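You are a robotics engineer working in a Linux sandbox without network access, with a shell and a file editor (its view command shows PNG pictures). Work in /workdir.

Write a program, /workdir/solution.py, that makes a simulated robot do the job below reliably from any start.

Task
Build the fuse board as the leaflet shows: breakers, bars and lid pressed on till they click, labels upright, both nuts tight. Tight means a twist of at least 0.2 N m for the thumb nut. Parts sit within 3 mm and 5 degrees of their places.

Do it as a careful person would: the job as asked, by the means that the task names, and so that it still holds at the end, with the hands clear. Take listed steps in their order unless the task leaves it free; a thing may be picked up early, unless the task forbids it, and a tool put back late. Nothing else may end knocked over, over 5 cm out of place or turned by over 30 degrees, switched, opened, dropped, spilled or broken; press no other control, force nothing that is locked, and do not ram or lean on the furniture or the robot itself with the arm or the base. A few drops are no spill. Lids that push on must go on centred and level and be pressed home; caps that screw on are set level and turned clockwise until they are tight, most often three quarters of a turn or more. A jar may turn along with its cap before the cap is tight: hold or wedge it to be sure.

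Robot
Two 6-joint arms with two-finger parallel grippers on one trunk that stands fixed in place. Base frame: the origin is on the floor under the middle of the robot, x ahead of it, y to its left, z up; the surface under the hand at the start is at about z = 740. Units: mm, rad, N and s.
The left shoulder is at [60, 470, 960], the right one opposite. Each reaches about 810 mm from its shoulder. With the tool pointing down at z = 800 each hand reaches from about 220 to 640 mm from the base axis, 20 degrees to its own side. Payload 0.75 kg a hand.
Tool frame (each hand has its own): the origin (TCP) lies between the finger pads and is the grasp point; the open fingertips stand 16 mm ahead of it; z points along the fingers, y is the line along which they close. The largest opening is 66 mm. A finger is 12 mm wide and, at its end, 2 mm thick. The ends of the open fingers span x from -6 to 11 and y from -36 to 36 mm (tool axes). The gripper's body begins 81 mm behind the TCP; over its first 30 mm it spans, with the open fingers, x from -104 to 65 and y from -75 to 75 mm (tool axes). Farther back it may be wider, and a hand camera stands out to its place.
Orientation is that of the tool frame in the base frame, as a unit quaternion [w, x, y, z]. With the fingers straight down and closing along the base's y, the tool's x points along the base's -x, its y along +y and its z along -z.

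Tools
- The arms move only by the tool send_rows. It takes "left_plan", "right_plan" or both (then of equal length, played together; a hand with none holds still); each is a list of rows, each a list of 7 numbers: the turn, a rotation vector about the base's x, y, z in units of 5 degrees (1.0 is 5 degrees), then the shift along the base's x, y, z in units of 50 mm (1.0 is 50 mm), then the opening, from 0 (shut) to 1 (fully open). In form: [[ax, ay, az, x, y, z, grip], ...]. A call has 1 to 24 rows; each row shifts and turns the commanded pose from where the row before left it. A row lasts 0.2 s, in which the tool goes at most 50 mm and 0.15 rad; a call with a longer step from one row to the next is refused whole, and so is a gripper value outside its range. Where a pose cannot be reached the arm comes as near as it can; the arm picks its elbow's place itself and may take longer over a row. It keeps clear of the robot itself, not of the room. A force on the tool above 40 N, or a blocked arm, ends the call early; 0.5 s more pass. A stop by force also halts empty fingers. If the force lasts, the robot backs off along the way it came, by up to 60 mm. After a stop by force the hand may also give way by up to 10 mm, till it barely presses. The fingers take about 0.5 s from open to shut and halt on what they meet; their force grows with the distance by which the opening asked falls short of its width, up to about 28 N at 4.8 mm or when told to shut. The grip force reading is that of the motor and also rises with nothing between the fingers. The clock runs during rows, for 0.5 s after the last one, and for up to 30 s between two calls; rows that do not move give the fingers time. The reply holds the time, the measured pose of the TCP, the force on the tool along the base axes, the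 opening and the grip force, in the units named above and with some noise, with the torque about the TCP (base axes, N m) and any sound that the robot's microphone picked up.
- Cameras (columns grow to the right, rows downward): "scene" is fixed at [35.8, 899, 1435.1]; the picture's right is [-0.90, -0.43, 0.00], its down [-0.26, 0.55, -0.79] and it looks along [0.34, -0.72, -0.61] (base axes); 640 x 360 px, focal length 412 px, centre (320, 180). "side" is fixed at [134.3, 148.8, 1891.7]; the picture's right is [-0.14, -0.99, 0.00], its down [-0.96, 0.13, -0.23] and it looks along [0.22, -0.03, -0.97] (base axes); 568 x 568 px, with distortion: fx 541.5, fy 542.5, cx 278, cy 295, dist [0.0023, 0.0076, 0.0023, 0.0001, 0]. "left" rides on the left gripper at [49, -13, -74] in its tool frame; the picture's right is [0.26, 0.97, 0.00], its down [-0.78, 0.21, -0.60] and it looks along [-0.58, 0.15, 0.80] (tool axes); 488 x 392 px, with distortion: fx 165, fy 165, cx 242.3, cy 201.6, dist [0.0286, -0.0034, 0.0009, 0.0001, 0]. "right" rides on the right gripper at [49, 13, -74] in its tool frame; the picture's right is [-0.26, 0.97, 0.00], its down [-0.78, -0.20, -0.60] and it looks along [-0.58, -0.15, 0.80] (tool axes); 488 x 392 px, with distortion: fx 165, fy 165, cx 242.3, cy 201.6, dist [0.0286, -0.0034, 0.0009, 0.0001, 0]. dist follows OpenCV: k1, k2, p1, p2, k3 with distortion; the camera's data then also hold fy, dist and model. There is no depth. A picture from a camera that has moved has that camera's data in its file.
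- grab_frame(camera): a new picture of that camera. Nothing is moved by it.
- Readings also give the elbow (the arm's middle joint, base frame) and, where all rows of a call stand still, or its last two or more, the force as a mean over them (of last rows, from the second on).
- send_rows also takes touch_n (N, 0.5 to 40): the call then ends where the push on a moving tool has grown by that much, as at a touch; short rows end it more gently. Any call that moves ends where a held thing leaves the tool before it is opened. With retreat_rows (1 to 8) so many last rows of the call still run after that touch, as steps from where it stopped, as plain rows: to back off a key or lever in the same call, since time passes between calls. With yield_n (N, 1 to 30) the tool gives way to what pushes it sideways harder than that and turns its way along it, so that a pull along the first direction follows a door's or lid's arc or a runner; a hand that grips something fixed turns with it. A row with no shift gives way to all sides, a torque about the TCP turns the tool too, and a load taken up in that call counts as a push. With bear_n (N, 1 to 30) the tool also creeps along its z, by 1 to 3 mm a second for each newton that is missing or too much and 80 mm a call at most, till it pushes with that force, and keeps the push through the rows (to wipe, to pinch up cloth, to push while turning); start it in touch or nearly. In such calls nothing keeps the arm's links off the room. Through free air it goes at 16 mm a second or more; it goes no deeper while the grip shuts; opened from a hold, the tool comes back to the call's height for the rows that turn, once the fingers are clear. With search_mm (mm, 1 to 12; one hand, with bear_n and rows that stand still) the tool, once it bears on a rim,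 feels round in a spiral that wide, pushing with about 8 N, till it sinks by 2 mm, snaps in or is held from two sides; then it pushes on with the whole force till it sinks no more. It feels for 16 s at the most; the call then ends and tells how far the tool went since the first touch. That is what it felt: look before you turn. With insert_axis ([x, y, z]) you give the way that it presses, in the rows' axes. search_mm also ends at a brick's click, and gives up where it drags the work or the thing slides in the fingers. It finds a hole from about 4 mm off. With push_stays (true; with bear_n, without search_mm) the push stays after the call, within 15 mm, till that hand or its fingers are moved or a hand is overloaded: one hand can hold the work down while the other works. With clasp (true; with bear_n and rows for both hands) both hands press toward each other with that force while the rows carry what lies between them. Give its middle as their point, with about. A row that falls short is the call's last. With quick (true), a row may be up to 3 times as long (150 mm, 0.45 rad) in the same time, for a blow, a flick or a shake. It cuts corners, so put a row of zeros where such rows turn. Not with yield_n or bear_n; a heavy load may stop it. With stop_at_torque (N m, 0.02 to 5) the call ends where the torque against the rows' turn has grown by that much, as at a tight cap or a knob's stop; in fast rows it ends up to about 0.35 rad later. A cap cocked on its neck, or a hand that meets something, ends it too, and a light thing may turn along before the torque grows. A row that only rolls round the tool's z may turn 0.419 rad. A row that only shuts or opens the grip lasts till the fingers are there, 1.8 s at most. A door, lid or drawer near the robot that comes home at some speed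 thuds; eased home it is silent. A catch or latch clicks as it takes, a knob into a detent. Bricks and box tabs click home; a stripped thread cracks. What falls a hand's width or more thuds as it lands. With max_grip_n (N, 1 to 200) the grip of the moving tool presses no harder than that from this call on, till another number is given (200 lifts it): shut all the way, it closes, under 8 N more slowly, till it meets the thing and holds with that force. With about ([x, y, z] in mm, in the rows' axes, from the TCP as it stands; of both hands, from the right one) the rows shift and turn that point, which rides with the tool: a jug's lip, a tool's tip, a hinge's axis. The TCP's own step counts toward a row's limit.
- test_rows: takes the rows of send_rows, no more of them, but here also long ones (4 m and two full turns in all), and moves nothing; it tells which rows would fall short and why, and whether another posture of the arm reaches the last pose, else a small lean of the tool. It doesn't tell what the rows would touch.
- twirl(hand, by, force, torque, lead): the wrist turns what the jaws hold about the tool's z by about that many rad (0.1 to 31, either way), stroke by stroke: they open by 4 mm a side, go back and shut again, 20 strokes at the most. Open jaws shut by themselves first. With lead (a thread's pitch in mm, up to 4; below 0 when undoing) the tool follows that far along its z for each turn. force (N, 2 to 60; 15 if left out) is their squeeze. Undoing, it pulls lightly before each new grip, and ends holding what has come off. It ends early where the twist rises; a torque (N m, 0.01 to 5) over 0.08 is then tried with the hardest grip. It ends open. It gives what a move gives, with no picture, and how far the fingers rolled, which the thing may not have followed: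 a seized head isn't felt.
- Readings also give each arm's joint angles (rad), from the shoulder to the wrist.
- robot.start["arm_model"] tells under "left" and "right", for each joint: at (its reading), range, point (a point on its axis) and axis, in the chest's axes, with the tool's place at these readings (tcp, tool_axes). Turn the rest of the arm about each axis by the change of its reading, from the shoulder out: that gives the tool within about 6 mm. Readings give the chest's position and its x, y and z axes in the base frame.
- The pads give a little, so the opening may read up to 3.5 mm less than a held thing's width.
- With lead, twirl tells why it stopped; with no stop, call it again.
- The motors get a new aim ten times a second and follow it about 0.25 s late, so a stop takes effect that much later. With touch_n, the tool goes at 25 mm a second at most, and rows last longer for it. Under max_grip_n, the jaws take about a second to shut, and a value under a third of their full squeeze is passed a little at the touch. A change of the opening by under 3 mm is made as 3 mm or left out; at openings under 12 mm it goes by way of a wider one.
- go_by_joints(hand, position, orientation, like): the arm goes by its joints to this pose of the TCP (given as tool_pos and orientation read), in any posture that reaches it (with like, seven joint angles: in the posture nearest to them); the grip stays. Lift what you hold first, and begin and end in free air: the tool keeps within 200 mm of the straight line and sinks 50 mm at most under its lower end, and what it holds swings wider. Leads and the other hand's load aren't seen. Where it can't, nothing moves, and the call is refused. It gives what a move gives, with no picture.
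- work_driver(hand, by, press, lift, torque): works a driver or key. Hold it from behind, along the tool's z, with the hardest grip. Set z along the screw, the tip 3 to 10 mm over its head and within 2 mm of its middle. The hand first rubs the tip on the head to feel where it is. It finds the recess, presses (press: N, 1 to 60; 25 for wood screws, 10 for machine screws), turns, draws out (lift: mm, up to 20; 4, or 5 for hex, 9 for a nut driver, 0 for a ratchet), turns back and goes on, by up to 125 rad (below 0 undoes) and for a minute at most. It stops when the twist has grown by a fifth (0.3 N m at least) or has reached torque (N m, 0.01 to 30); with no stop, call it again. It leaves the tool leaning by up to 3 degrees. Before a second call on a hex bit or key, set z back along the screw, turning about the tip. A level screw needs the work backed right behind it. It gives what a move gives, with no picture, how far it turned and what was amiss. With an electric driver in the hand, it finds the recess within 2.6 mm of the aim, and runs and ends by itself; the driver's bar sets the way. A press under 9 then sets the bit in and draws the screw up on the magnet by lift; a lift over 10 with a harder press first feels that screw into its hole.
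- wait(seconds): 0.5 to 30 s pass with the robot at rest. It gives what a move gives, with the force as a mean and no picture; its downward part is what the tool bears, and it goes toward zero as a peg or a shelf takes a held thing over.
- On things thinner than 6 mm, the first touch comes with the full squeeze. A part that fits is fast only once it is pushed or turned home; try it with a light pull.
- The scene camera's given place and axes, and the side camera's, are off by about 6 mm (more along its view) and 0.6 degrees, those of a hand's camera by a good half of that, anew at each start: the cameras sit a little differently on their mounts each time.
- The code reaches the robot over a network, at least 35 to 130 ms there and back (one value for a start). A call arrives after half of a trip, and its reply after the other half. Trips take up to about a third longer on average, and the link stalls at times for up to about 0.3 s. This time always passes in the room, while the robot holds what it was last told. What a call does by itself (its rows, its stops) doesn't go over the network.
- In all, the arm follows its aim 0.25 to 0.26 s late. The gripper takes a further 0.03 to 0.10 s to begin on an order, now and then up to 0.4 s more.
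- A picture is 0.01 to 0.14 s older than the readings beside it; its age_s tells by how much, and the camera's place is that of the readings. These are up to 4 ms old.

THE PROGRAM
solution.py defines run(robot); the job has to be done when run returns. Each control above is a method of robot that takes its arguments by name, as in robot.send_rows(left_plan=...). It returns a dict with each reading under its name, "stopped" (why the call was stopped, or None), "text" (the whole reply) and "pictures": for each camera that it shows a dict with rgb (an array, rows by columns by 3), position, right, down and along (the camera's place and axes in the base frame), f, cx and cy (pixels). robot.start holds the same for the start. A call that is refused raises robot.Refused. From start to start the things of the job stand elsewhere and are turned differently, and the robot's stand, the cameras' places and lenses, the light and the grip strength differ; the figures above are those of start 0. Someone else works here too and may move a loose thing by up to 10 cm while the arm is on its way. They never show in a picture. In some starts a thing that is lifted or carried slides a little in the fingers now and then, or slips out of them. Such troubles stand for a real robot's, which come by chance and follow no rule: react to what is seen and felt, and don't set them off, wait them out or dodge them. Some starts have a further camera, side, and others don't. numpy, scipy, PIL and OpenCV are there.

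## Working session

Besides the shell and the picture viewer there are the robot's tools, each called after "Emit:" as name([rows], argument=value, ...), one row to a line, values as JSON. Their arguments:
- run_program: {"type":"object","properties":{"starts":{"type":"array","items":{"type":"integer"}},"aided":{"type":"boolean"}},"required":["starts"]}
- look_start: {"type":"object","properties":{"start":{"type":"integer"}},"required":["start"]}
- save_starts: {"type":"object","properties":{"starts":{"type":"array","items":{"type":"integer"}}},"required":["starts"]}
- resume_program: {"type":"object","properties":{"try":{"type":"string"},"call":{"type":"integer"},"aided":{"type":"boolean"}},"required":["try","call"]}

Start 0 reads:
t: 0.0
left_tool_pos: [317.7, 157.3, 1067.8]
left_orientation: [-0.004, 0.0, 1.0, 0.005]
left_contact_force: [-0.2, -0.3, -0.4]
left_wrist_torque: [-0.02, -0.04, 0.0]
left_opening: 66.0
left_grasp_force: 0.0
left_joint angles: [0.881, 0.168, 0.0, 1.332, 0.0, 1.656, 0.88]
left_elbow: [128.9, 385.9, 1245.8]
right_tool_pos: [333.7, -116.8, 984.9]
right_orientation: [-0.004, 0.0, 1.0, -0.004]
right_contact_force: [0.0, -0.4, -0.4]
right_wrist_torque: [0.01, -0.04, 0.0]
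right_opening: 66.0
right_grasp_force: 0.1
right_joint angles: [0.911, 0.325, 0.0, 1.382, 0.002, 1.447, 0.909]
right_elbow: [153.0, -350.0, 1225.0]
chest position: [-0.1, 0.1, 960.0]
chest axes: [[1.0, 0.0, 0.0], [0.0, 1.0, 0.0], [0.0, 0.0, 1.0]]
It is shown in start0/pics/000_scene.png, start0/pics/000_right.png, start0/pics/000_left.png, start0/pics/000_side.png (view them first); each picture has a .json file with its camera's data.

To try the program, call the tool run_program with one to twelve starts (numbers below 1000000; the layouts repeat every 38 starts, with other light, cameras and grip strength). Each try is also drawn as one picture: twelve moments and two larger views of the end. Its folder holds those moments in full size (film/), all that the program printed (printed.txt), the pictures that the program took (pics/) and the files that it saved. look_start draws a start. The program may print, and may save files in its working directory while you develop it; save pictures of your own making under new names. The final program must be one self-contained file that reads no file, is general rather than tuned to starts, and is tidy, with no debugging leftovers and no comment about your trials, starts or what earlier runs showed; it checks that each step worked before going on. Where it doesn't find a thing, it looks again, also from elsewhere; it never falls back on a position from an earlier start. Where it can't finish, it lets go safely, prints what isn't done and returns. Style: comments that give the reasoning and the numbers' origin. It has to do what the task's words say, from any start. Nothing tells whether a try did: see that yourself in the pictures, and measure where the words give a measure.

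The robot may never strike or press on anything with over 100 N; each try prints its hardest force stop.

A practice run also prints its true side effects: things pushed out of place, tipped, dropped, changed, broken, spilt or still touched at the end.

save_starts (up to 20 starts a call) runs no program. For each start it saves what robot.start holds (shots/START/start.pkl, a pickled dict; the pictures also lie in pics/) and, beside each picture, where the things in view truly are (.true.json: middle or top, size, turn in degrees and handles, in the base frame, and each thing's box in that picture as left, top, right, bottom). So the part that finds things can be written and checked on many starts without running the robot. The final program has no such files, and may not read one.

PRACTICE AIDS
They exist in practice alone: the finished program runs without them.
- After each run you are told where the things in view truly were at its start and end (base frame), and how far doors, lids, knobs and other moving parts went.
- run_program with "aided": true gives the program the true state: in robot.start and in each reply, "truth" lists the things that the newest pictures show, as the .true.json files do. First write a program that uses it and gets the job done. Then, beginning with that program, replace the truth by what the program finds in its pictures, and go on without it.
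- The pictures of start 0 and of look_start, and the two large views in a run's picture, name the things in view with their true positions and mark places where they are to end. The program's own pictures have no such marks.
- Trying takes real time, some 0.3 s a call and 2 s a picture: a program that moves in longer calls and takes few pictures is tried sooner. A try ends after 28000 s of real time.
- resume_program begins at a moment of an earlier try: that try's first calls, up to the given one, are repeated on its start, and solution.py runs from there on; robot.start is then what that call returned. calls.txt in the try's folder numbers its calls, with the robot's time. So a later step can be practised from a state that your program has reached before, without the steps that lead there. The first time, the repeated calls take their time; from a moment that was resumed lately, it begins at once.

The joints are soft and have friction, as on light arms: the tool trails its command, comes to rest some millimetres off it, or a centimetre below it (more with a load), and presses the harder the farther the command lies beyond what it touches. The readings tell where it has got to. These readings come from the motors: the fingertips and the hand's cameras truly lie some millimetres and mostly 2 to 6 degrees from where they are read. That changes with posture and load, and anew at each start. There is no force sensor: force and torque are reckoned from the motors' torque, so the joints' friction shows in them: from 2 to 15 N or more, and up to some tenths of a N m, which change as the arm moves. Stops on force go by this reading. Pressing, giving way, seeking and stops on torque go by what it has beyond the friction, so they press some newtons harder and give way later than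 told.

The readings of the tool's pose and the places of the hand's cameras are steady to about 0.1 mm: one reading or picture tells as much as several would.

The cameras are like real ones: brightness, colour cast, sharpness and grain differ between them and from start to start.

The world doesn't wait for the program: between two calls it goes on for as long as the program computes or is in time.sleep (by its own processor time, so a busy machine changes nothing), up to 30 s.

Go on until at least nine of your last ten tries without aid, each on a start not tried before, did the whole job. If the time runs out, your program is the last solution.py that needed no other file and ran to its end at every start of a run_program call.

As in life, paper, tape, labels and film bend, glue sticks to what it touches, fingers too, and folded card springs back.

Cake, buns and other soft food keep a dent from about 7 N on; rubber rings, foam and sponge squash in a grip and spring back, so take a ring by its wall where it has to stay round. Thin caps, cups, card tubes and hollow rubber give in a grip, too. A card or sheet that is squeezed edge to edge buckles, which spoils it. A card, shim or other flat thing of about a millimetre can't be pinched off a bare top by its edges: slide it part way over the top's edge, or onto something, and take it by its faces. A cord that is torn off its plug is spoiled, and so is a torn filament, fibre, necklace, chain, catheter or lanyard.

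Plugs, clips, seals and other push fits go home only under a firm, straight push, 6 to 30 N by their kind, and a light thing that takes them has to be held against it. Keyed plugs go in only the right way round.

```bash
cd /workdir; ls -laR . | head -50; for f in start0/pics/*.json; do echo $f; cat $f; echo; done; nproc; free -g; python3 -c "import cv2, numpy, scipy; print(cv2.__version__, numpy.__version__, scipy.__version__)"
```

```text
.:
total 16
drwxr-xr-x  4 agent agent 4096 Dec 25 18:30 .
drwxr-xr-x 22 root  root  4096 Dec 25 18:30 ..
drwxr-xr-x  2 agent agent 4096 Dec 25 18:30 pics
drwxr-xr-x  3 agent agent 4096 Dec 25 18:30 start0

./pics:
total 8
drwxr-xr-x 2 agent agent 4096 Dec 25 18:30 .
drwxr-xr-x 4 agent agent 4096 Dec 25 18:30 ..

./start0:
total 12
drwxr-xr-x 3 agent agent 4096 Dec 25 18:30 .
drwxr-xr-x 4 agent agent 4096 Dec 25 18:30 ..
drwxr-xr-x 2 agent agent 4096 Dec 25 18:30 pics

./start0/pics:
total 1420
drwxr-xr-x 2 agent agent   4096 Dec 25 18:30 .
drwxr-xr-x 3 agent agent   4096 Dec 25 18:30 ..
-rw-r--r-- 1 agent agent    274 Jan  1  1970 000_left.json
-rw-r--r-- 1 agent agent 263138 Jan  1  1970 000_left.png
-rw-r--r-- 1 agent agent    277 Jan  1  1970 000_right.json
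-rw-r--r-- 1 agent agent 289615 Jan  1  1970 000_right.png
-rw-r--r-- 1 agent agent    196 Jan  1  1970 000_scene.json
-rw-r--r-- 1 agent agent 394536 Jan  1  1970 000_scene.png
-rw-r--r-- 1 agent agent    274 Jan  1  1970 000_side.json
-rw-r--r-- 1 agent agent 473728 Jan  1  1970 000_side.png
start0/pics/000_left.json
{"position": [269.4, 144.3, 1143.0], "right": [-0.2557, 0.9667, 0.0108], "down": [0.7811, 0.1999, 0.5915], "along": [0.5696, 0.1597, -0.8062], "f": 165.0, "cx": 242.3, "cy": 201.6, "fy": 165.0, "dist": [0.0286, -0.0034, 0.0009, 0.0001, 0], "model": "radial", "age_s": 0.025}
start0/pics/000_right.json
{"position": [284.8, -103.1, 1059.3], "right": [0.2553, 0.9668, -0.0122], "down": [0.7808, -0.1987, 0.5924], "along": [0.5703, -0.1608, -0.8055], "f": 165.0, "cx": 242.3, "cy": 201.6, "fy": 165.0, "dist": [0.0286, -0.0034, 0.0009, 0.0001, 0], "model": "radial", "age_s": 0.033}
start0/pics/000_scene.json
{"position": [35.8, 899.0, 1435.1], "right": [-0.9031, -0.4294, 0.0], "down": [-0.2613, 0.5496, -0.7935], "along": [0.3407, -0.7166, -0.6086], "f": 412.5, "cx": 320.0, "cy": 180.0, "age_s": 0.077}
start0/pics/000_side.json
{"position": [134.3, 148.8, 1891.7], "right": [-0.1371, -0.9906, 0.0], "down": [-0.9647, 0.1335, -0.2268], "along": [0.2247, -0.0311, -0.9739], "f": 541.5, "cx": 278.0, "cy": 295.0, "fy": 542.5, "dist": [0.0023, 0.0076, 0.0023, 0.0001, 0], "model": "radial", "age_s": 0.089}
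2
               total        used        free      shared  buff/cache   available
Mem:               3           0           3           0           0           3
Swap:              0           0           0
4.12.0 2.3.5 1.16.1
```

View /workdir/start0/pics/000_scene.png

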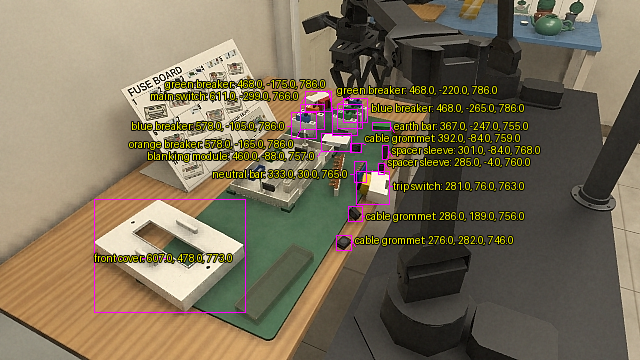

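View /workdir/start0/pics/000_right.png

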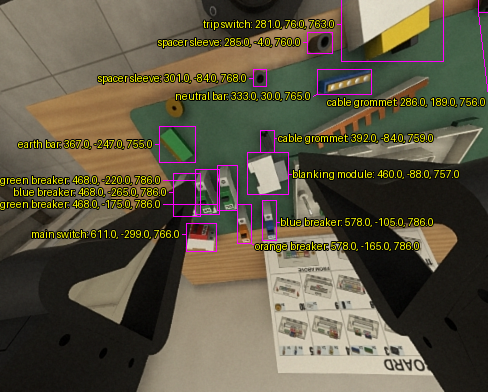

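View /workdir/start0/pics/000_left.png

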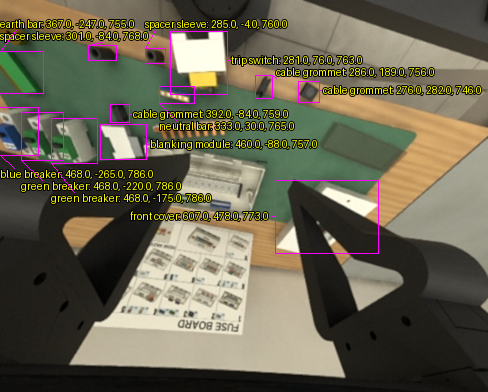

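View /workdir/start0/pics/000_side.png

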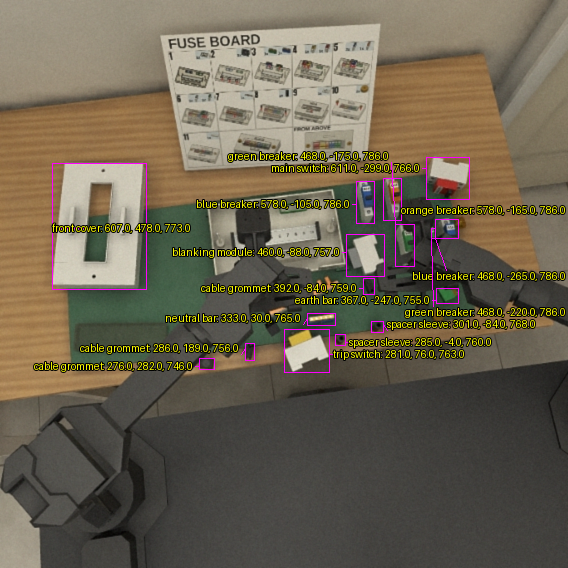

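Emit:
save_starts(starts=[0,1,2,3,4,5,6,7,8,9,10,11,12,13,14,15,16,17,18,19])

```text
shots/0: start.pkl, pics/000_scene.true.json, pics/000_right.true.json, pics/000_left.true.json, pics/000_side.true.json
shots/1: start.pkl, pics/000_scene.true.json, pics/000_right.true.json, pics/000_left.true.json, pics/000_side.true.json
shots/2: start.pkl, pics/000_scene.true.json, pics/000_right.true.json, pics/000_left.true.json, pics/000_side.true.json
shots/3: start.pkl, pics/000_scene.true.json, pics/000_right.true.json, pics/000_left.true.json, pics/000_side.true.json
shots/4: start.pkl, pics/000_scene.true.json, pics/000_right.true.json, pics/000_left.true.json, pics/000_side.true.json
shots/5: start.pkl, pics/000_scene.true.json, pics/000_right.true.json, pics/000_left.true.json, pics/000_side.true.json
shots/6: start.pkl, pics/000_scene.true.json, pics/000_right.true.json, pics/000_left.true.json, pics/000_side.true.json
shots/7: start.pkl, pics/000_scene.true.json, pics/000_right.true.json, pics/000_left.true.json, pics/000_side.true.json
shots/8: start.pkl, pics/000_scene.true.json, pics/000_right.true.json, pics/000_left.true.json, pics/000_side.true.json
shots/9: start.pkl, pics/000_scene.true.json, pics/000_right.true.json, pics/000_left.true.json, pics/000_side.true.json
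shots/10: start.pkl, pics/000_scene.true.json, pics/000_right.true.json, pics/000_left.true.json, pics/000_side.true.json
shots/11: start.pkl, pics/000_scene.true.json, pics/000_right.true.json, pics/000_left.true.json, pics/000_side.true.json
shots/12: start.pkl, pics/000_scene.true.json, pics/000_right.true.json, pics/000_left.true.json, pics/000_side.true.json
shots/13: start.pkl, pics/000_scene.true.json, pics/000_right.true.json, pics/000_left.true.json, pics/000_side.true.json
shots/14: start.pkl, pics/000_scene.true.json, pics/000_right.true.json, pics/000_left.true.json, pics/000_side.true.json
shots/15: start.pkl, pics/000_scene.true.json, pics/000_right.true.json, pics/000_left.true.json, pics/000_side.true.json
shots/16: start.pkl, pics/000_scene.true.json, pics/000_right.true.json, pics/000_left.true.json, pics/000_side.true.json
shots/17: start.pkl, pics/000_scene.true.json, pics/000_right.true.json, pics/000_left.true.json, pics/000_side.true.json
shots/18: start.pkl, pics/000_scene.true.json, pics/000_right.true.json, pics/000_left.true.json, pics/000_side.true.json
shots/19: start.pkl, pics/000_scene.true.json, pics/000_right.true.json, pics/000_left.true.json, pics/000_side.true.json
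```

Emit:
save_starts(starts=[20,21,22,23,24,25,26,27,28,29,30,31,32,33,34,35,36,37])

```text
shots/20: start.pkl, pics/000_scene.true.json, pics/000_right.true.json, pics/000_left.true.json, pics/000_side.true.json
shots/21: start.pkl, pics/000_scene.true.json, pics/000_right.true.json, pics/000_left.true.json, pics/000_side.true.json
shots/22: start.pkl, pics/000_scene.true.json, pics/000_right.true.json, pics/000_left.true.json, pics/000_side.true.json
shots/23: start.pkl, pics/000_scene.true.json, pics/000_right.true.json, pics/000_left.true.json, pics/000_side.true.json
shots/24: start.pkl, pics/000_scene.true.json, pics/000_right.true.json, pics/000_left.true.json, pics/000_side.true.json
shots/25: start.pkl, pics/000_scene.true.json, pics/000_right.true.json, pics/000_left.true.json, pics/000_side.true.json
shots/26: start.pkl, pics/000_scene.true.json, pics/000_right.true.json, pics/000_left.true.json, pics/000_side.true.json
shots/27: start.pkl, pics/000_scene.true.json, pics/000_right.true.json, pics/000_left.true.json, pics/000_side.true.json
shots/28: start.pkl, pics/000_scene.true.json, pics/000_right.true.json, pics/000_left.true.json, pics/000_side.true.json
shots/29: start.pkl, pics/000_scene.true.json, pics/000_right.true.json, pics/000_left.true.json, pics/000_side.true.json
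shots/30: start.pkl, pics/000_scene.true.json, pics/000_right.true.json, pics/000_left.true.json, pics/000_side.true.json
shots/31: start.pkl, pics/000_scene.true.json, pics/000_right.true.json, pics/000_left.true.json, pics/000_side.true.json
shots/32: start.pkl, pics/000_scene.true.json, pics/000_right.true.json, pics/000_left.true.json, pics/000_side.true.json
shots/33: start.pkl, pics/000_scene.true.json, pics/000_right.true.json, pics/000_left.true.json, pics/000_side.true.json
shots/34: start.pkl, pics/000_scene.true.json, pics/000_right.true.json, pics/000_left.true.json, pics/000_side.true.json
shots/35: start.pkl, pics/000_scene.true.json, pics/000_right.true.json, pics/000_left.true.json, pics/000_side.true.json
shots/36: start.pkl, pics/000_scene.true.json, pics/000_right.true.json, pics/000_left.true.json, pics/000_side.true.json
shots/37: start.pkl, pics/000_scene.true.json, pics/000_right.true.json, pics/000_left.true.json, pics/000_side.true.json
```

```bash
cd /workdir; ls -R shots/0; cat shots/0/pics/000_scene.true.json; echo; python3 -c "
import pickle
d=pickle.load(open('shots/0/start.pkl','rb'))
for k,v in d.items():
    if k=='pictures':
        for c,p in v.items(): print(c,{a:(b.shape if hasattr(b,'shape') and b.ndim==3 else b) for a,b in p.items()})
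    else: print(k,v)
"
```

```text
shots/0:
pics
start.pkl

shots/0/pics:
000_left.json
000_left.png
000_left.true.json
000_right.json
000_right.png
000_right.true.json
000_scene.json
000_scene.png
000_scene.true.json
000_side.json
000_side.png
000_side.true.json
{"time_s": 0.0, "things": [{"name": "cable grommet", "centre": [286.0, 189.0, 756.0], "size": [29.0, 13.0, 23.0], "yaw": 162.0, "tilt": 22, "foot_top_z": [740.0, 772.0], "box": [348, 206, 362, 221]}, {"name": "cable grommet", "centre": [276.0, 282.0, 746.0], "size": [29.0, 13.0, 23.0], "yaw": 77.0, "tilt": 90, "foot_top_z": [740.0, 753.0], "box": [336, 235, 351, 250]}, {"name": "cable grommet", "centre": [392.0, -84.0, 759.0], "size": [29.0, 13.0, 23.0], "yaw": -167.0, "tilt": 0, "foot_top_z": [748.0, 771.0], "box": [350, 143, 361, 152]}, {"name": "spacer sleeve", "centre": [301.0, -84.0, 768.0], "size": [16.0, 15.0, 40.0], "yaw": 64.0, "tilt": 0, "foot_top_z": [748.0, 788.0], "box": [382, 145, 388, 159]}, {"name": "spacer sleeve", "centre": [285.0, -4.0, 760.0], "size": [16.0, 15.0, 40.0], "yaw": 105.0, "tilt": 0, "foot_top_z": [740.0, 780.0], "box": [378, 163, 384, 174]}, {"name": "front cover", "centre": [607.0, 478.0, 773.0], "size": [280.0, 174.0, 50.0], "yaw": -8.0, "tilt": 0, "foot_top_z": [748.0, 798.0], "box": [94, 199, 245, 312]}, {"name": "neutral bar", "centre": [333.0, 30.0, 765.0], "size": [56.0, 14.0, 34.0], "yaw": -90.0, "tilt": 0, "foot_top_z": [748.0, 782.0], "box": [354, 161, 366, 182]}, {"name": "earth bar", "centre": [367.0, -247.0, 755.0], "size": [56.0, 14.0, 34.0], "yaw": 18.0, "tilt": 90, "foot_top_z": [748.0, 762.0], "box": [372, 122, 390, 130]}, {"name": "main switch", "centre": [611.0, -299.0, 766.0], "size": [35.0, 81.0, 77.0], "yaw": -118.0, "tilt": 90, "foot_top_z": [748.0, 783.0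], "box": [305, 91, 331, 111]}, {"name": "trip switch", "centre": [281.0, 76.0, 763.0], "size": [35.0, 81.0, 77.0], "yaw": 180.0, "tilt": 79, "foot_top_z": [736.0, 789.0], "box": [356, 171, 389, 204]}, {"name": "orange breaker", "centre": [578.0, -165.0, 786.0], "size": [17.0, 81.0, 77.0], "yaw": -90.0, "tilt": 0, "foot_top_z": [748.0, 825.0], "box": [300, 104, 324, 129]}, {"name": "blue breaker", "centre": [468.0, -265.0, 786.0], "size": [17.0, 81.0, 77.0], "yaw": -90.0, "tilt": 0, "foot_top_z": [748.0, 825.0], "box": [343, 98, 367, 122]}, {"name": "blue breaker", "centre": [578.0, -105.0, 786.0], "size": [17.0, 81.0, 77.0], "yaw": -90.0, "tilt": 0, "foot_top_z": [748.0, 825.0], "box": [291, 112, 316, 138]}, {"name": "green breaker", "centre": [468.0, -220.0, 786.0], "size": [17.0, 81.0, 77.0], "yaw": -90.0, "tilt": 0, "foot_top_z": [748.0, 825.0], "box": [337, 104, 362, 128]}, {"name": "green breaker", "centre": [468.0, -175.0, 786.0], "size": [17.0, 81.0, 77.0], "yaw": -90.0, "tilt": 0, "foot_top_z": [748.0, 825.0], "box": [332, 109, 357, 135]}, {"name": "blanking module", "centre": [460.0, -88.0, 757.0], "size": [17.0, 81.0, 68.0], "yaw": 96.0, "tilt": 90, "foot_top_z": [748.0, 765.0], "box": [321, 133, 351, 151]}]}
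stopped None
text t: 0.0
left_tool_pos: [317.7, 157.3, 1067.8]
left_orientation: [-0.004, 0.0, 1.0, 0.005]
left_contact_force: [-0.2, -0.3, -0.4]
left_wrist_torque: [-0.02, -0.04, 0.0]
left_opening: 66.0
left_grasp_force: 0.0
left_joint angles: [0.881, 0.168, 0.0, 1.332, 0.0, 1.656, 0.88]
left_elbow: [128.9, 385.9, 1245.8]
right_tool_pos: [333.7, -116.8, 984.9]
right_orientation: [-0.004, 0.0, 1.0, -0.004]
right_contact_force: [0.0, -0.4, -0.4]
right_wrist_torque: [0.01, -0.04, 0.0]
right_opening: 66.0
right_grasp_force: 0.1
right_joint angles: [0.911, 0.325, 0.0, 1.382, 0.002, 1.447, 0.909]
right_elbow: [153.0, -350.0, 1225.0]
chest position: [-0.1, 0.1, 960.0]
chest axes: [[1.0, 0.0, 0.0], [0.0, 1.0, 0.0], [0.0, 0.0, 1.0]]
t 0.0
left_tool_pos [317.7, 157.3, 1067.8]
left_orientation [-0.004, 0.0, 1.0, 0.005]
left_contact_force [-0.2, -0.3, -0.4]
left_wrist_torque [-0.02, -0.04, 0.0]
left_opening 66.0
left_grasp_force 0.0
left_joint angles [0.881, 0.168, 0.0, 1.332, 0.0, 1.656, 0.88]
left_elbow [128.9, 385.9, 1245.8]
right_tool_pos [333.7, -116.8, 984.9]
right_orientation [-0.004, 0.0, 1.0, -0.004]
right_contact_force [0.0, -0.4, -0.4]
right_wrist_torque [0.01, -0.04, 0.0]
right_opening 66.0
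right_grasp_force 0.1
right_joint angles [0.911, 0.325, 0.0, 1.382, 0.002, 1.447, 0.909]
right_elbow [153.0, -350.0, 1225.0]
chest position [-0.1, 0.1, 960.0]
chest axes [[1.0, 0.0, 0.0], [0.0, 1.0, 0.0], [0.0, 0.0, 1.0]]
scene {'position': array([  35.8,  899. , 1435.1]), 'right': array([-0.9031, -0.4294,  0.    ]), 'down': array([-0.2613,  0.5496, -0.7935]), 'along': array([ 0.3407, -0.7166, -0.6086]), 'f': 412.5, 'cx': 320.0, 'cy': 180.0, 'age_s': 0.077, 'rgb': (360, 640, 3)}
right {'position': array([ 284.8, -103.1, 1059.3]), 'right': array([ 0.2553,  0.9668, -0.0122]), 'down': array([ 0.7808, -0.1987,  0.5924]), 'along': array([ 0.5703, -0.1608, -0.8055]), 'f': 165.0, 'cx': 242.3, 'cy': 201.6, 'fy': 165.0, 'dist': array([ 0.0286, -0.0034,  0.0009,  0.0001,  0.    ]), 'model': 'radial', 'age_s': 0.033, 'rgb': (392, 488, 3)}
left {'position': array([ 269.4,  144.3, 1143. ]), 'right': array([-0.2557,  0.9667,  0.0108]), 'down': array([0.7811, 0.1999, 0.5915]), 'along': array([ 0.5696,  0.1597, -0.8062]), 'f': 165.0, 'cx': 242.3, 'cy': 201.6, 'fy': 165.0, 'dist': array([ 0.0286, -0.0034,  0.0009,  0.0001,  0.    ]), 'model': 'radial', 'age_s': 0.025, 'rgb': (392, 488, 3)}
side {'position': array([ 134.3,  148.8, 1891.7]), 'right': array([-0.1371, -0.9906,  0.    ]), 'down': array([-0.9647,  0.1335, -0.2268]), 'along': array([ 0.2247, -0.0311, -0.9739]), 'f': 541.5, 'cx': 278.0, 'cy': 295.0, 'fy': 542.5, 'dist': array([0.0023, 0.0076, 0.0023, 0.0001, 0.    ]), 'model': 'radial', 'age_s': 0.089, 'rgb': (568, 568, 3)}
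arm_model {'left': {'at': [0.88122, 0.16738, 0.0, 1.33116, 0.0007, 1.65684, 0.88], 'range': [[-3.05433, 3.05433], [-1.81514, 1.22173], [0.0, 0.0], [0.03491, 3.10669], [-3.05433, 3.05433], [-1.8326, 2.19911], [-3.05433, 3.05433]], 'point': [[60.0, 470.0, -48.0], [60.0, 470.0, 0.0], [60.0, 470.0, 0.0], [129.1, 386.1, 285.9], [256.0, 232.2, 300.3], [319.5, 155.3, 307.6], [318.5, 156.3, 202.8]], 'axis': [[0.0, 0.0, -1.0], [0.7716, 0.6362, 0.0], [0.0, 0.0, 0.0], [0.7716, 0.6362, 0.0], [-0.6345, 0.7695, -0.0723], [0.7716, 0.6361, -0.0007], [0.0093, -0.0101, 0.9999]], 'slides': [False, False, False, False, False, False, False], 'tcp': [317.7, 157.3, 107.9], 'tool_axes': [[-1.0, 0.0004, 0.0085], [0.0005, 0.9999, 0.0101], [-0.0085, 0.0101, -0.9999]]}, 'right': {'at': [0.91089, 0.32463, 0.0, 1.38195, 0.00105, 1.44758, 0.90984], 'range': [[-3.05433, 3.05433], [-1.81514, 1.22173], [0.0, 0.0], [0.03491, 3.10669], [-3.05433, 3.05433], [-1.8326, 2.19911], [-3.05433, 3.05433]], 'point': [[60.0, -470.0, -48.1], [60.0, -470.0, 0.0], [60.0, -470.0, 0.0], [153.3, -349.8, 265.3], [274.7, -193.2, 238.3], [335.5, -115.0, 224.7], [334.6, -115.9, 120.0]], 'axis': [[0.0, 0.0, 1.0], [-0.7901, 0.613, 0.0], [0.0, 0.0, 0.0], [-0.7901, 0.613, 0.0], [0.6074, 0.7828, -0.1354], [-0.79, 0.6131, 0.001], [-0.0085, -0.0094, -0.9999]], 'slides': [False, False, False, False, False, False, False], 'tcp': [333.8, -116.8, 25.0], 'tool_axes': [[-1.0, -0.0001, 0.0077], [-0.0002, 1.0, -0.0093], [-0.0077, -0.0094, -0.9999]]}}
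```

```bash
cd /workdir; mkdir -p v; python3 -c "
import pickle,json,cv2,numpy as np
for s in range(38):
    d=pickle.load(open(f'shots/{s}/start.pkl','rb'))
    print(s,{c:(p['rgb'].shape[:2],round(p['f']),np.round(p['position']).tolist()) for c,p in d['pictures'].items()})
d=pickle.load(open(f'shots/0/start.pkl','rb'))
for c,p in d['pictures'].items():
    cv2.imwrite(f'v/s0_{c}.png',cv2.resize(p['rgb'][:,:,::-1],None,fx=3,fy=3,interpolation=cv2.INTER_CUBIC))
"
```

```text
0 {'scene': ((360, 640), 412, [36.0, 899.0, 1435.0]), 'right': ((392, 488), 165, [285.0, -103.0, 1059.0]), 'left': ((392, 488), 165, [269.0, 144.0, 1143.0]), 'side': ((568, 568), 542, [134.0, 149.0, 1892.0])}
1 {'scene': ((360, 640), 400, [17.0, 911.0, 1424.0]), 'right': ((392, 488), 165, [213.0, -112.0, 1158.0]), 'left': ((392, 488), 165, [224.0, 85.0, 1147.0]), 'side': ((568, 568), 583, [568.0, -78.0, 1912.0])}
2 {'scene': ((360, 640), 377, [906.0, -383.0, 1694.0]), 'right': ((392, 488), 165, [416.0, -314.0, 1076.0]), 'left': ((392, 488), 165, [296.0, 74.0, 1100.0]), 'side': ((568, 568), 688, [109.0, 294.0, 2171.0])}
3 {'scene': ((360, 640), 384, [660.0, -484.0, 1644.0]), 'right': ((392, 488), 165, [261.0, -161.0, 1151.0]), 'left': ((392, 488), 165, [299.0, 59.0, 1104.0]), 'side': ((568, 568), 640, [-80.0, 289.0, 2126.0])}
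4 {'scene': ((360, 640), 373, [247.0, 929.0, 1438.0]), 'right': ((392, 488), 165, [290.0, -89.0, 1101.0]), 'left': ((392, 488), 165, [269.0, 144.0, 1137.0]), 'side': ((568, 568), 565, [684.0, -127.0, 1811.0])}
5 {'scene': ((360, 640), 355, [566.0, 796.0, 1609.0]), 'right': ((392, 488), 165, [266.0, -147.0, 1137.0]), 'left': ((392, 488), 165, [220.0, 96.0, 1151.0]), 'side': ((568, 568), 782, [-424.0, -898.0, 2090.0])}
6 {'scene': ((360, 640), 494, [-194.0, 844.0, 2322.0]), 'right': ((392, 488), 165, [334.0, -364.0, 1138.0]), 'left': ((392, 488), 165, [304.0, 17.0, 1036.0]), 'side': ((568, 568), 533, [56.0, -145.0, 1830.0])}
7 {'scene': ((360, 640), 494, [136.0, -946.0, 1740.0]), 'right': ((392, 488), 165, [278.0, -128.0, 1114.0]), 'left': ((392, 488), 165, [288.0, 97.0, 1070.0]), 'side': ((568, 568), 517, [579.0, 293.0, 1937.0])}
8 {'scene': ((360, 640), 494, [56.0, -899.0, 1819.0]), 'right': ((392, 488), 165, [316.0, -192.0, 1100.0]), 'left': ((392, 488), 165, [280.0, 120.0, 1072.0]), 'side': ((568, 568), 543, [231.0, 98.0, 1874.0])}
9 {'scene': ((360, 640), 385, [126.0, 868.0, 1542.0]), 'right': ((392, 488), 165, [286.0, -107.0, 1122.0]), 'left': ((392, 488), 165, [221.0, 95.0, 1145.0]), 'side': ((568, 568), 545, [147.0, 246.0, 1903.0])}
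10 {'scene': ((360, 640), 386, [629.0, -601.0, 1560.0]), 'right': ((392, 488), 165, [285.0, -105.0, 1087.0]), 'left': ((392, 488), 165, [333.0, 158.0, 1058.0]), 'side': ((568, 568), 505, [119.0, 404.0, 1872.0])}
11 {'scene': ((360, 640), 494, [666.0, 967.0, 1802.0]), 'right': ((392, 488), 165, [364.0, -291.0, 1132.0]), 'left': ((392, 488), 165, [305.0, 12.0, 1074.0]), 'side': ((568, 568), 520, [179.0, -84.0, 1903.0])}
12 {'scene': ((360, 640), 385, [773.0, 582.0, 1738.0]), 'right': ((392, 488), 165, [282.0, -118.0, 1111.0]), 'left': ((392, 488), 165, [281.0, 115.0, 1062.0]), 'side': ((568, 568), 562, [218.0, 131.0, 1939.0])}
13 {'scene': ((360, 640), 425, [238.0, -589.0, 1592.0]), 'right': ((392, 488), 165, [233.0, -60.0, 1158.0]), 'left': ((392, 488), 165, [275.0, 129.0, 1088.0]), 'side': ((568, 568), 513, [189.0, 550.0, 1880.0])}
14 {'scene': ((360, 640), 494, [257.0, -636.0, 1660.0]), 'right': ((392, 488), 165, [350.0, -192.0, 1079.0]), 'left': ((392, 488), 165, [292.0, 84.0, 1091.0]), 'side': ((568, 568), 745, [637.0, 188.0, 2311.0])}
15 {'scene': ((360, 640), 375, [735.0, -450.0, 1679.0]), 'right': ((392, 488), 165, [349.0, -215.0, 1082.0]), 'left': ((392, 488), 165, [303.0, 27.0, 1093.0]), 'side': ((568, 568), 554, [215.0, 197.0, 1866.0])}
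16 {'scene': ((360, 640), 400, [164.0, -670.0, 1449.0]), 'right': ((392, 488), 165, [218.0, -102.0, 1153.0]), 'left': ((392, 488), 165, [223.0, 88.0, 1138.0]), 'side': ((568, 568), 646, [93.0, -128.0, 2209.0])}
17 {'scene': ((360, 640), 494, [398.0, -745.0, 1937.0]), 'right': ((392, 488), 165, [225.0, -86.0, 1145.0]), 'left': ((392, 488), 165, [319.0, 186.0, 1092.0]), 'side': ((568, 568), 782, [80.0, 428.0, 2169.0])}
18 {'scene': ((360, 640), 437, [55.0, 910.0, 1422.0]), 'right': ((392, 488), 165, [284.0, -105.0, 1086.0]), 'left': ((392, 488), 165, [284.0, 111.0, 1101.0]), 'side': ((568, 568), 538, [532.0, -145.0, 1880.0])}
19 {'scene': ((360, 640), 428, [130.0, -592.0, 1559.0]), 'right': ((392, 488), 165, [359.0, -240.0, 1067.0]), 'left': ((392, 488), 165, [295.0, 78.0, 1071.0]), 'side': ((568, 568), 521, [228.0, 424.0, 1847.0])}
20 {'scene': ((360, 640), 494, [-131.0, 959.0, 2296.0]), 'right': ((392, 488), 165, [314.0, -198.0, 1062.0]), 'left': ((392, 488), 165, [347.0, 125.0, 1037.0]), 'side': ((568, 568), 598, [697.0, 207.0, 1895.0])}
21 {'scene': ((360, 640), 359, [261.0, 864.0, 1497.0]), 'right': ((392, 488), 165, [270.0, -139.0, 1117.0]), 'left': ((392, 488), 165, [281.0, 118.0, 1098.0]), 'side': ((568, 568), 560, [284.0, 240.0, 1866.0])}
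22 {'scene': ((360, 640), 486, [201.0, -650.0, 1587.0]), 'right': ((392, 488), 165, [327.0, -171.0, 1098.0]), 'left': ((392, 488), 165, [235.0, 56.0, 1163.0]), 'side': ((568, 568), 568, [594.0, 388.0, 1861.0])}
23 {'scene': ((360, 640), 394, [771.0, 708.0, 1588.0]), 'right': ((392, 488), 165, [272.0, -138.0, 1119.0]), 'left': ((392, 488), 165, [320.0, 188.0, 1112.0]), 'side': ((568, 568), 574, [59.0, 255.0, 1850.0])}
24 {'scene': ((360, 640), 377, [109.0, 842.0, 1529.0]), 'right': ((392, 488), 165, [311.0, -203.0, 1136.0]), 'left': ((392, 488), 165, [234.0, 57.0, 1156.0]), 'side': ((568, 568), 531, [562.0, 64.0, 1916.0])}
25 {'scene': ((360, 640), 429, [170.0, -625.0, 1480.0]), 'right': ((392, 488), 165, [272.0, -138.0, 1108.0]), 'left': ((392, 488), 165, [283.0, 112.0, 1131.0]), 'side': ((568, 568), 782, [6.0, 427.0, 2125.0])}
26 {'scene': ((360, 640), 355, [144.0, 764.0, 1638.0]), 'right': ((392, 488), 165, [275.0, -132.0, 1142.0]), 'left': ((392, 488), 165, [288.0, 99.0, 1110.0]), 'side': ((568, 568), 539, [524.0, 95.0, 1896.0])}
27 {'scene': ((360, 640), 489, [64.0, -414.0, 1674.0]), 'right': ((392, 488), 165, [289.0, -98.0, 1101.0]), 'left': ((392, 488), 165, [321.0, 183.0, 1109.0]), 'side': ((568, 568), 731, [778.0, 388.0, 2211.0])}
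28 {'scene': ((360, 640), 350, [620.0, 788.0, 1498.0]), 'right': ((392, 488), 165, [269.0, -143.0, 1114.0]), 'left': ((392, 488), 165, [277.0, 125.0, 1094.0]), 'side': ((568, 568), 705, [73.0, -29.0, 2172.0])}
29 {'scene': ((360, 640), 494, [805.0, 1002.0, 1725.0]), 'right': ((392, 488), 165, [335.0, -301.0, 1066.0]), 'left': ((392, 488), 165, [301.0, 42.0, 1036.0]), 'side': ((568, 568), 782, [-18.0, -880.0, 1726.0])}
30 {'scene': ((360, 640), 393, [694.0, -688.0, 1485.0]), 'right': ((392, 488), 165, [304.0, -214.0, 1107.0]), 'left': ((392, 488), 165, [279.0, 119.0, 1090.0]), 'side': ((568, 568), 735, [4.0, 24.0, 2193.0])}
31 {'scene': ((360, 640), 431, [108.0, -713.0, 1408.0]), 'right': ((392, 488), 165, [254.0, -173.0, 1164.0]), 'left': ((392, 488), 165, [295.0, 72.0, 1096.0]), 'side': ((568, 568), 738, [140.0, -79.0, 2196.0])}
32 {'scene': ((360, 640), 494, [149.0, -1046.0, 1573.0]), 'right': ((392, 488), 165, [305.0, -210.0, 1066.0]), 'left': ((392, 488), 165, [295.0, 77.0, 1068.0]), 'side': ((568, 568), 687, [-110.0, -76.0, 2128.0])}
33 {'scene': ((360, 640), 376, [809.0, -438.0, 1642.0]), 'right': ((392, 488), 165, [339.0, -209.0, 1070.0]), 'left': ((392, 488), 165, [286.0, 103.0, 1094.0]), 'side': ((568, 568), 538, [2.0, -68.0, 1850.0])}
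34 {'scene': ((360, 640), 365, [630.0, 742.0, 1639.0]), 'right': ((392, 488), 165, [264.0, -155.0, 1139.0]), 'left': ((392, 488), 165, [267.0, 149.0, 1155.0]), 'side': ((568, 568), 566, [63.0, 151.0, 1883.0])}
35 {'scene': ((360, 640), 325, [140.0, 826.0, 1519.0]), 'right': ((392, 488), 165, [273.0, -132.0, 1127.0]), 'left': ((392, 488), 165, [286.0, 108.0, 1107.0]), 'side': ((568, 568), 708, [649.0, 125.0, 2201.0])}
36 {'scene': ((360, 640), 421, [182.0, -524.0, 1722.0]), 'right': ((392, 488), 165, [285.0, -106.0, 1104.0]), 'left': ((392, 488), 165, [283.0, 115.0, 1083.0]), 'side': ((568, 568), 571, [514.0, 149.0, 1915.0])}
37 {'scene': ((360, 640), 494, [-414.0, -552.0, 1572.0]), 'right': ((392, 488), 165, [222.0, -94.0, 1152.0]), 'left': ((392, 488), 165, [214.0, 110.0, 1167.0]), 'side': ((568, 568), 554, [586.0, 20.0, 1836.0])}
```

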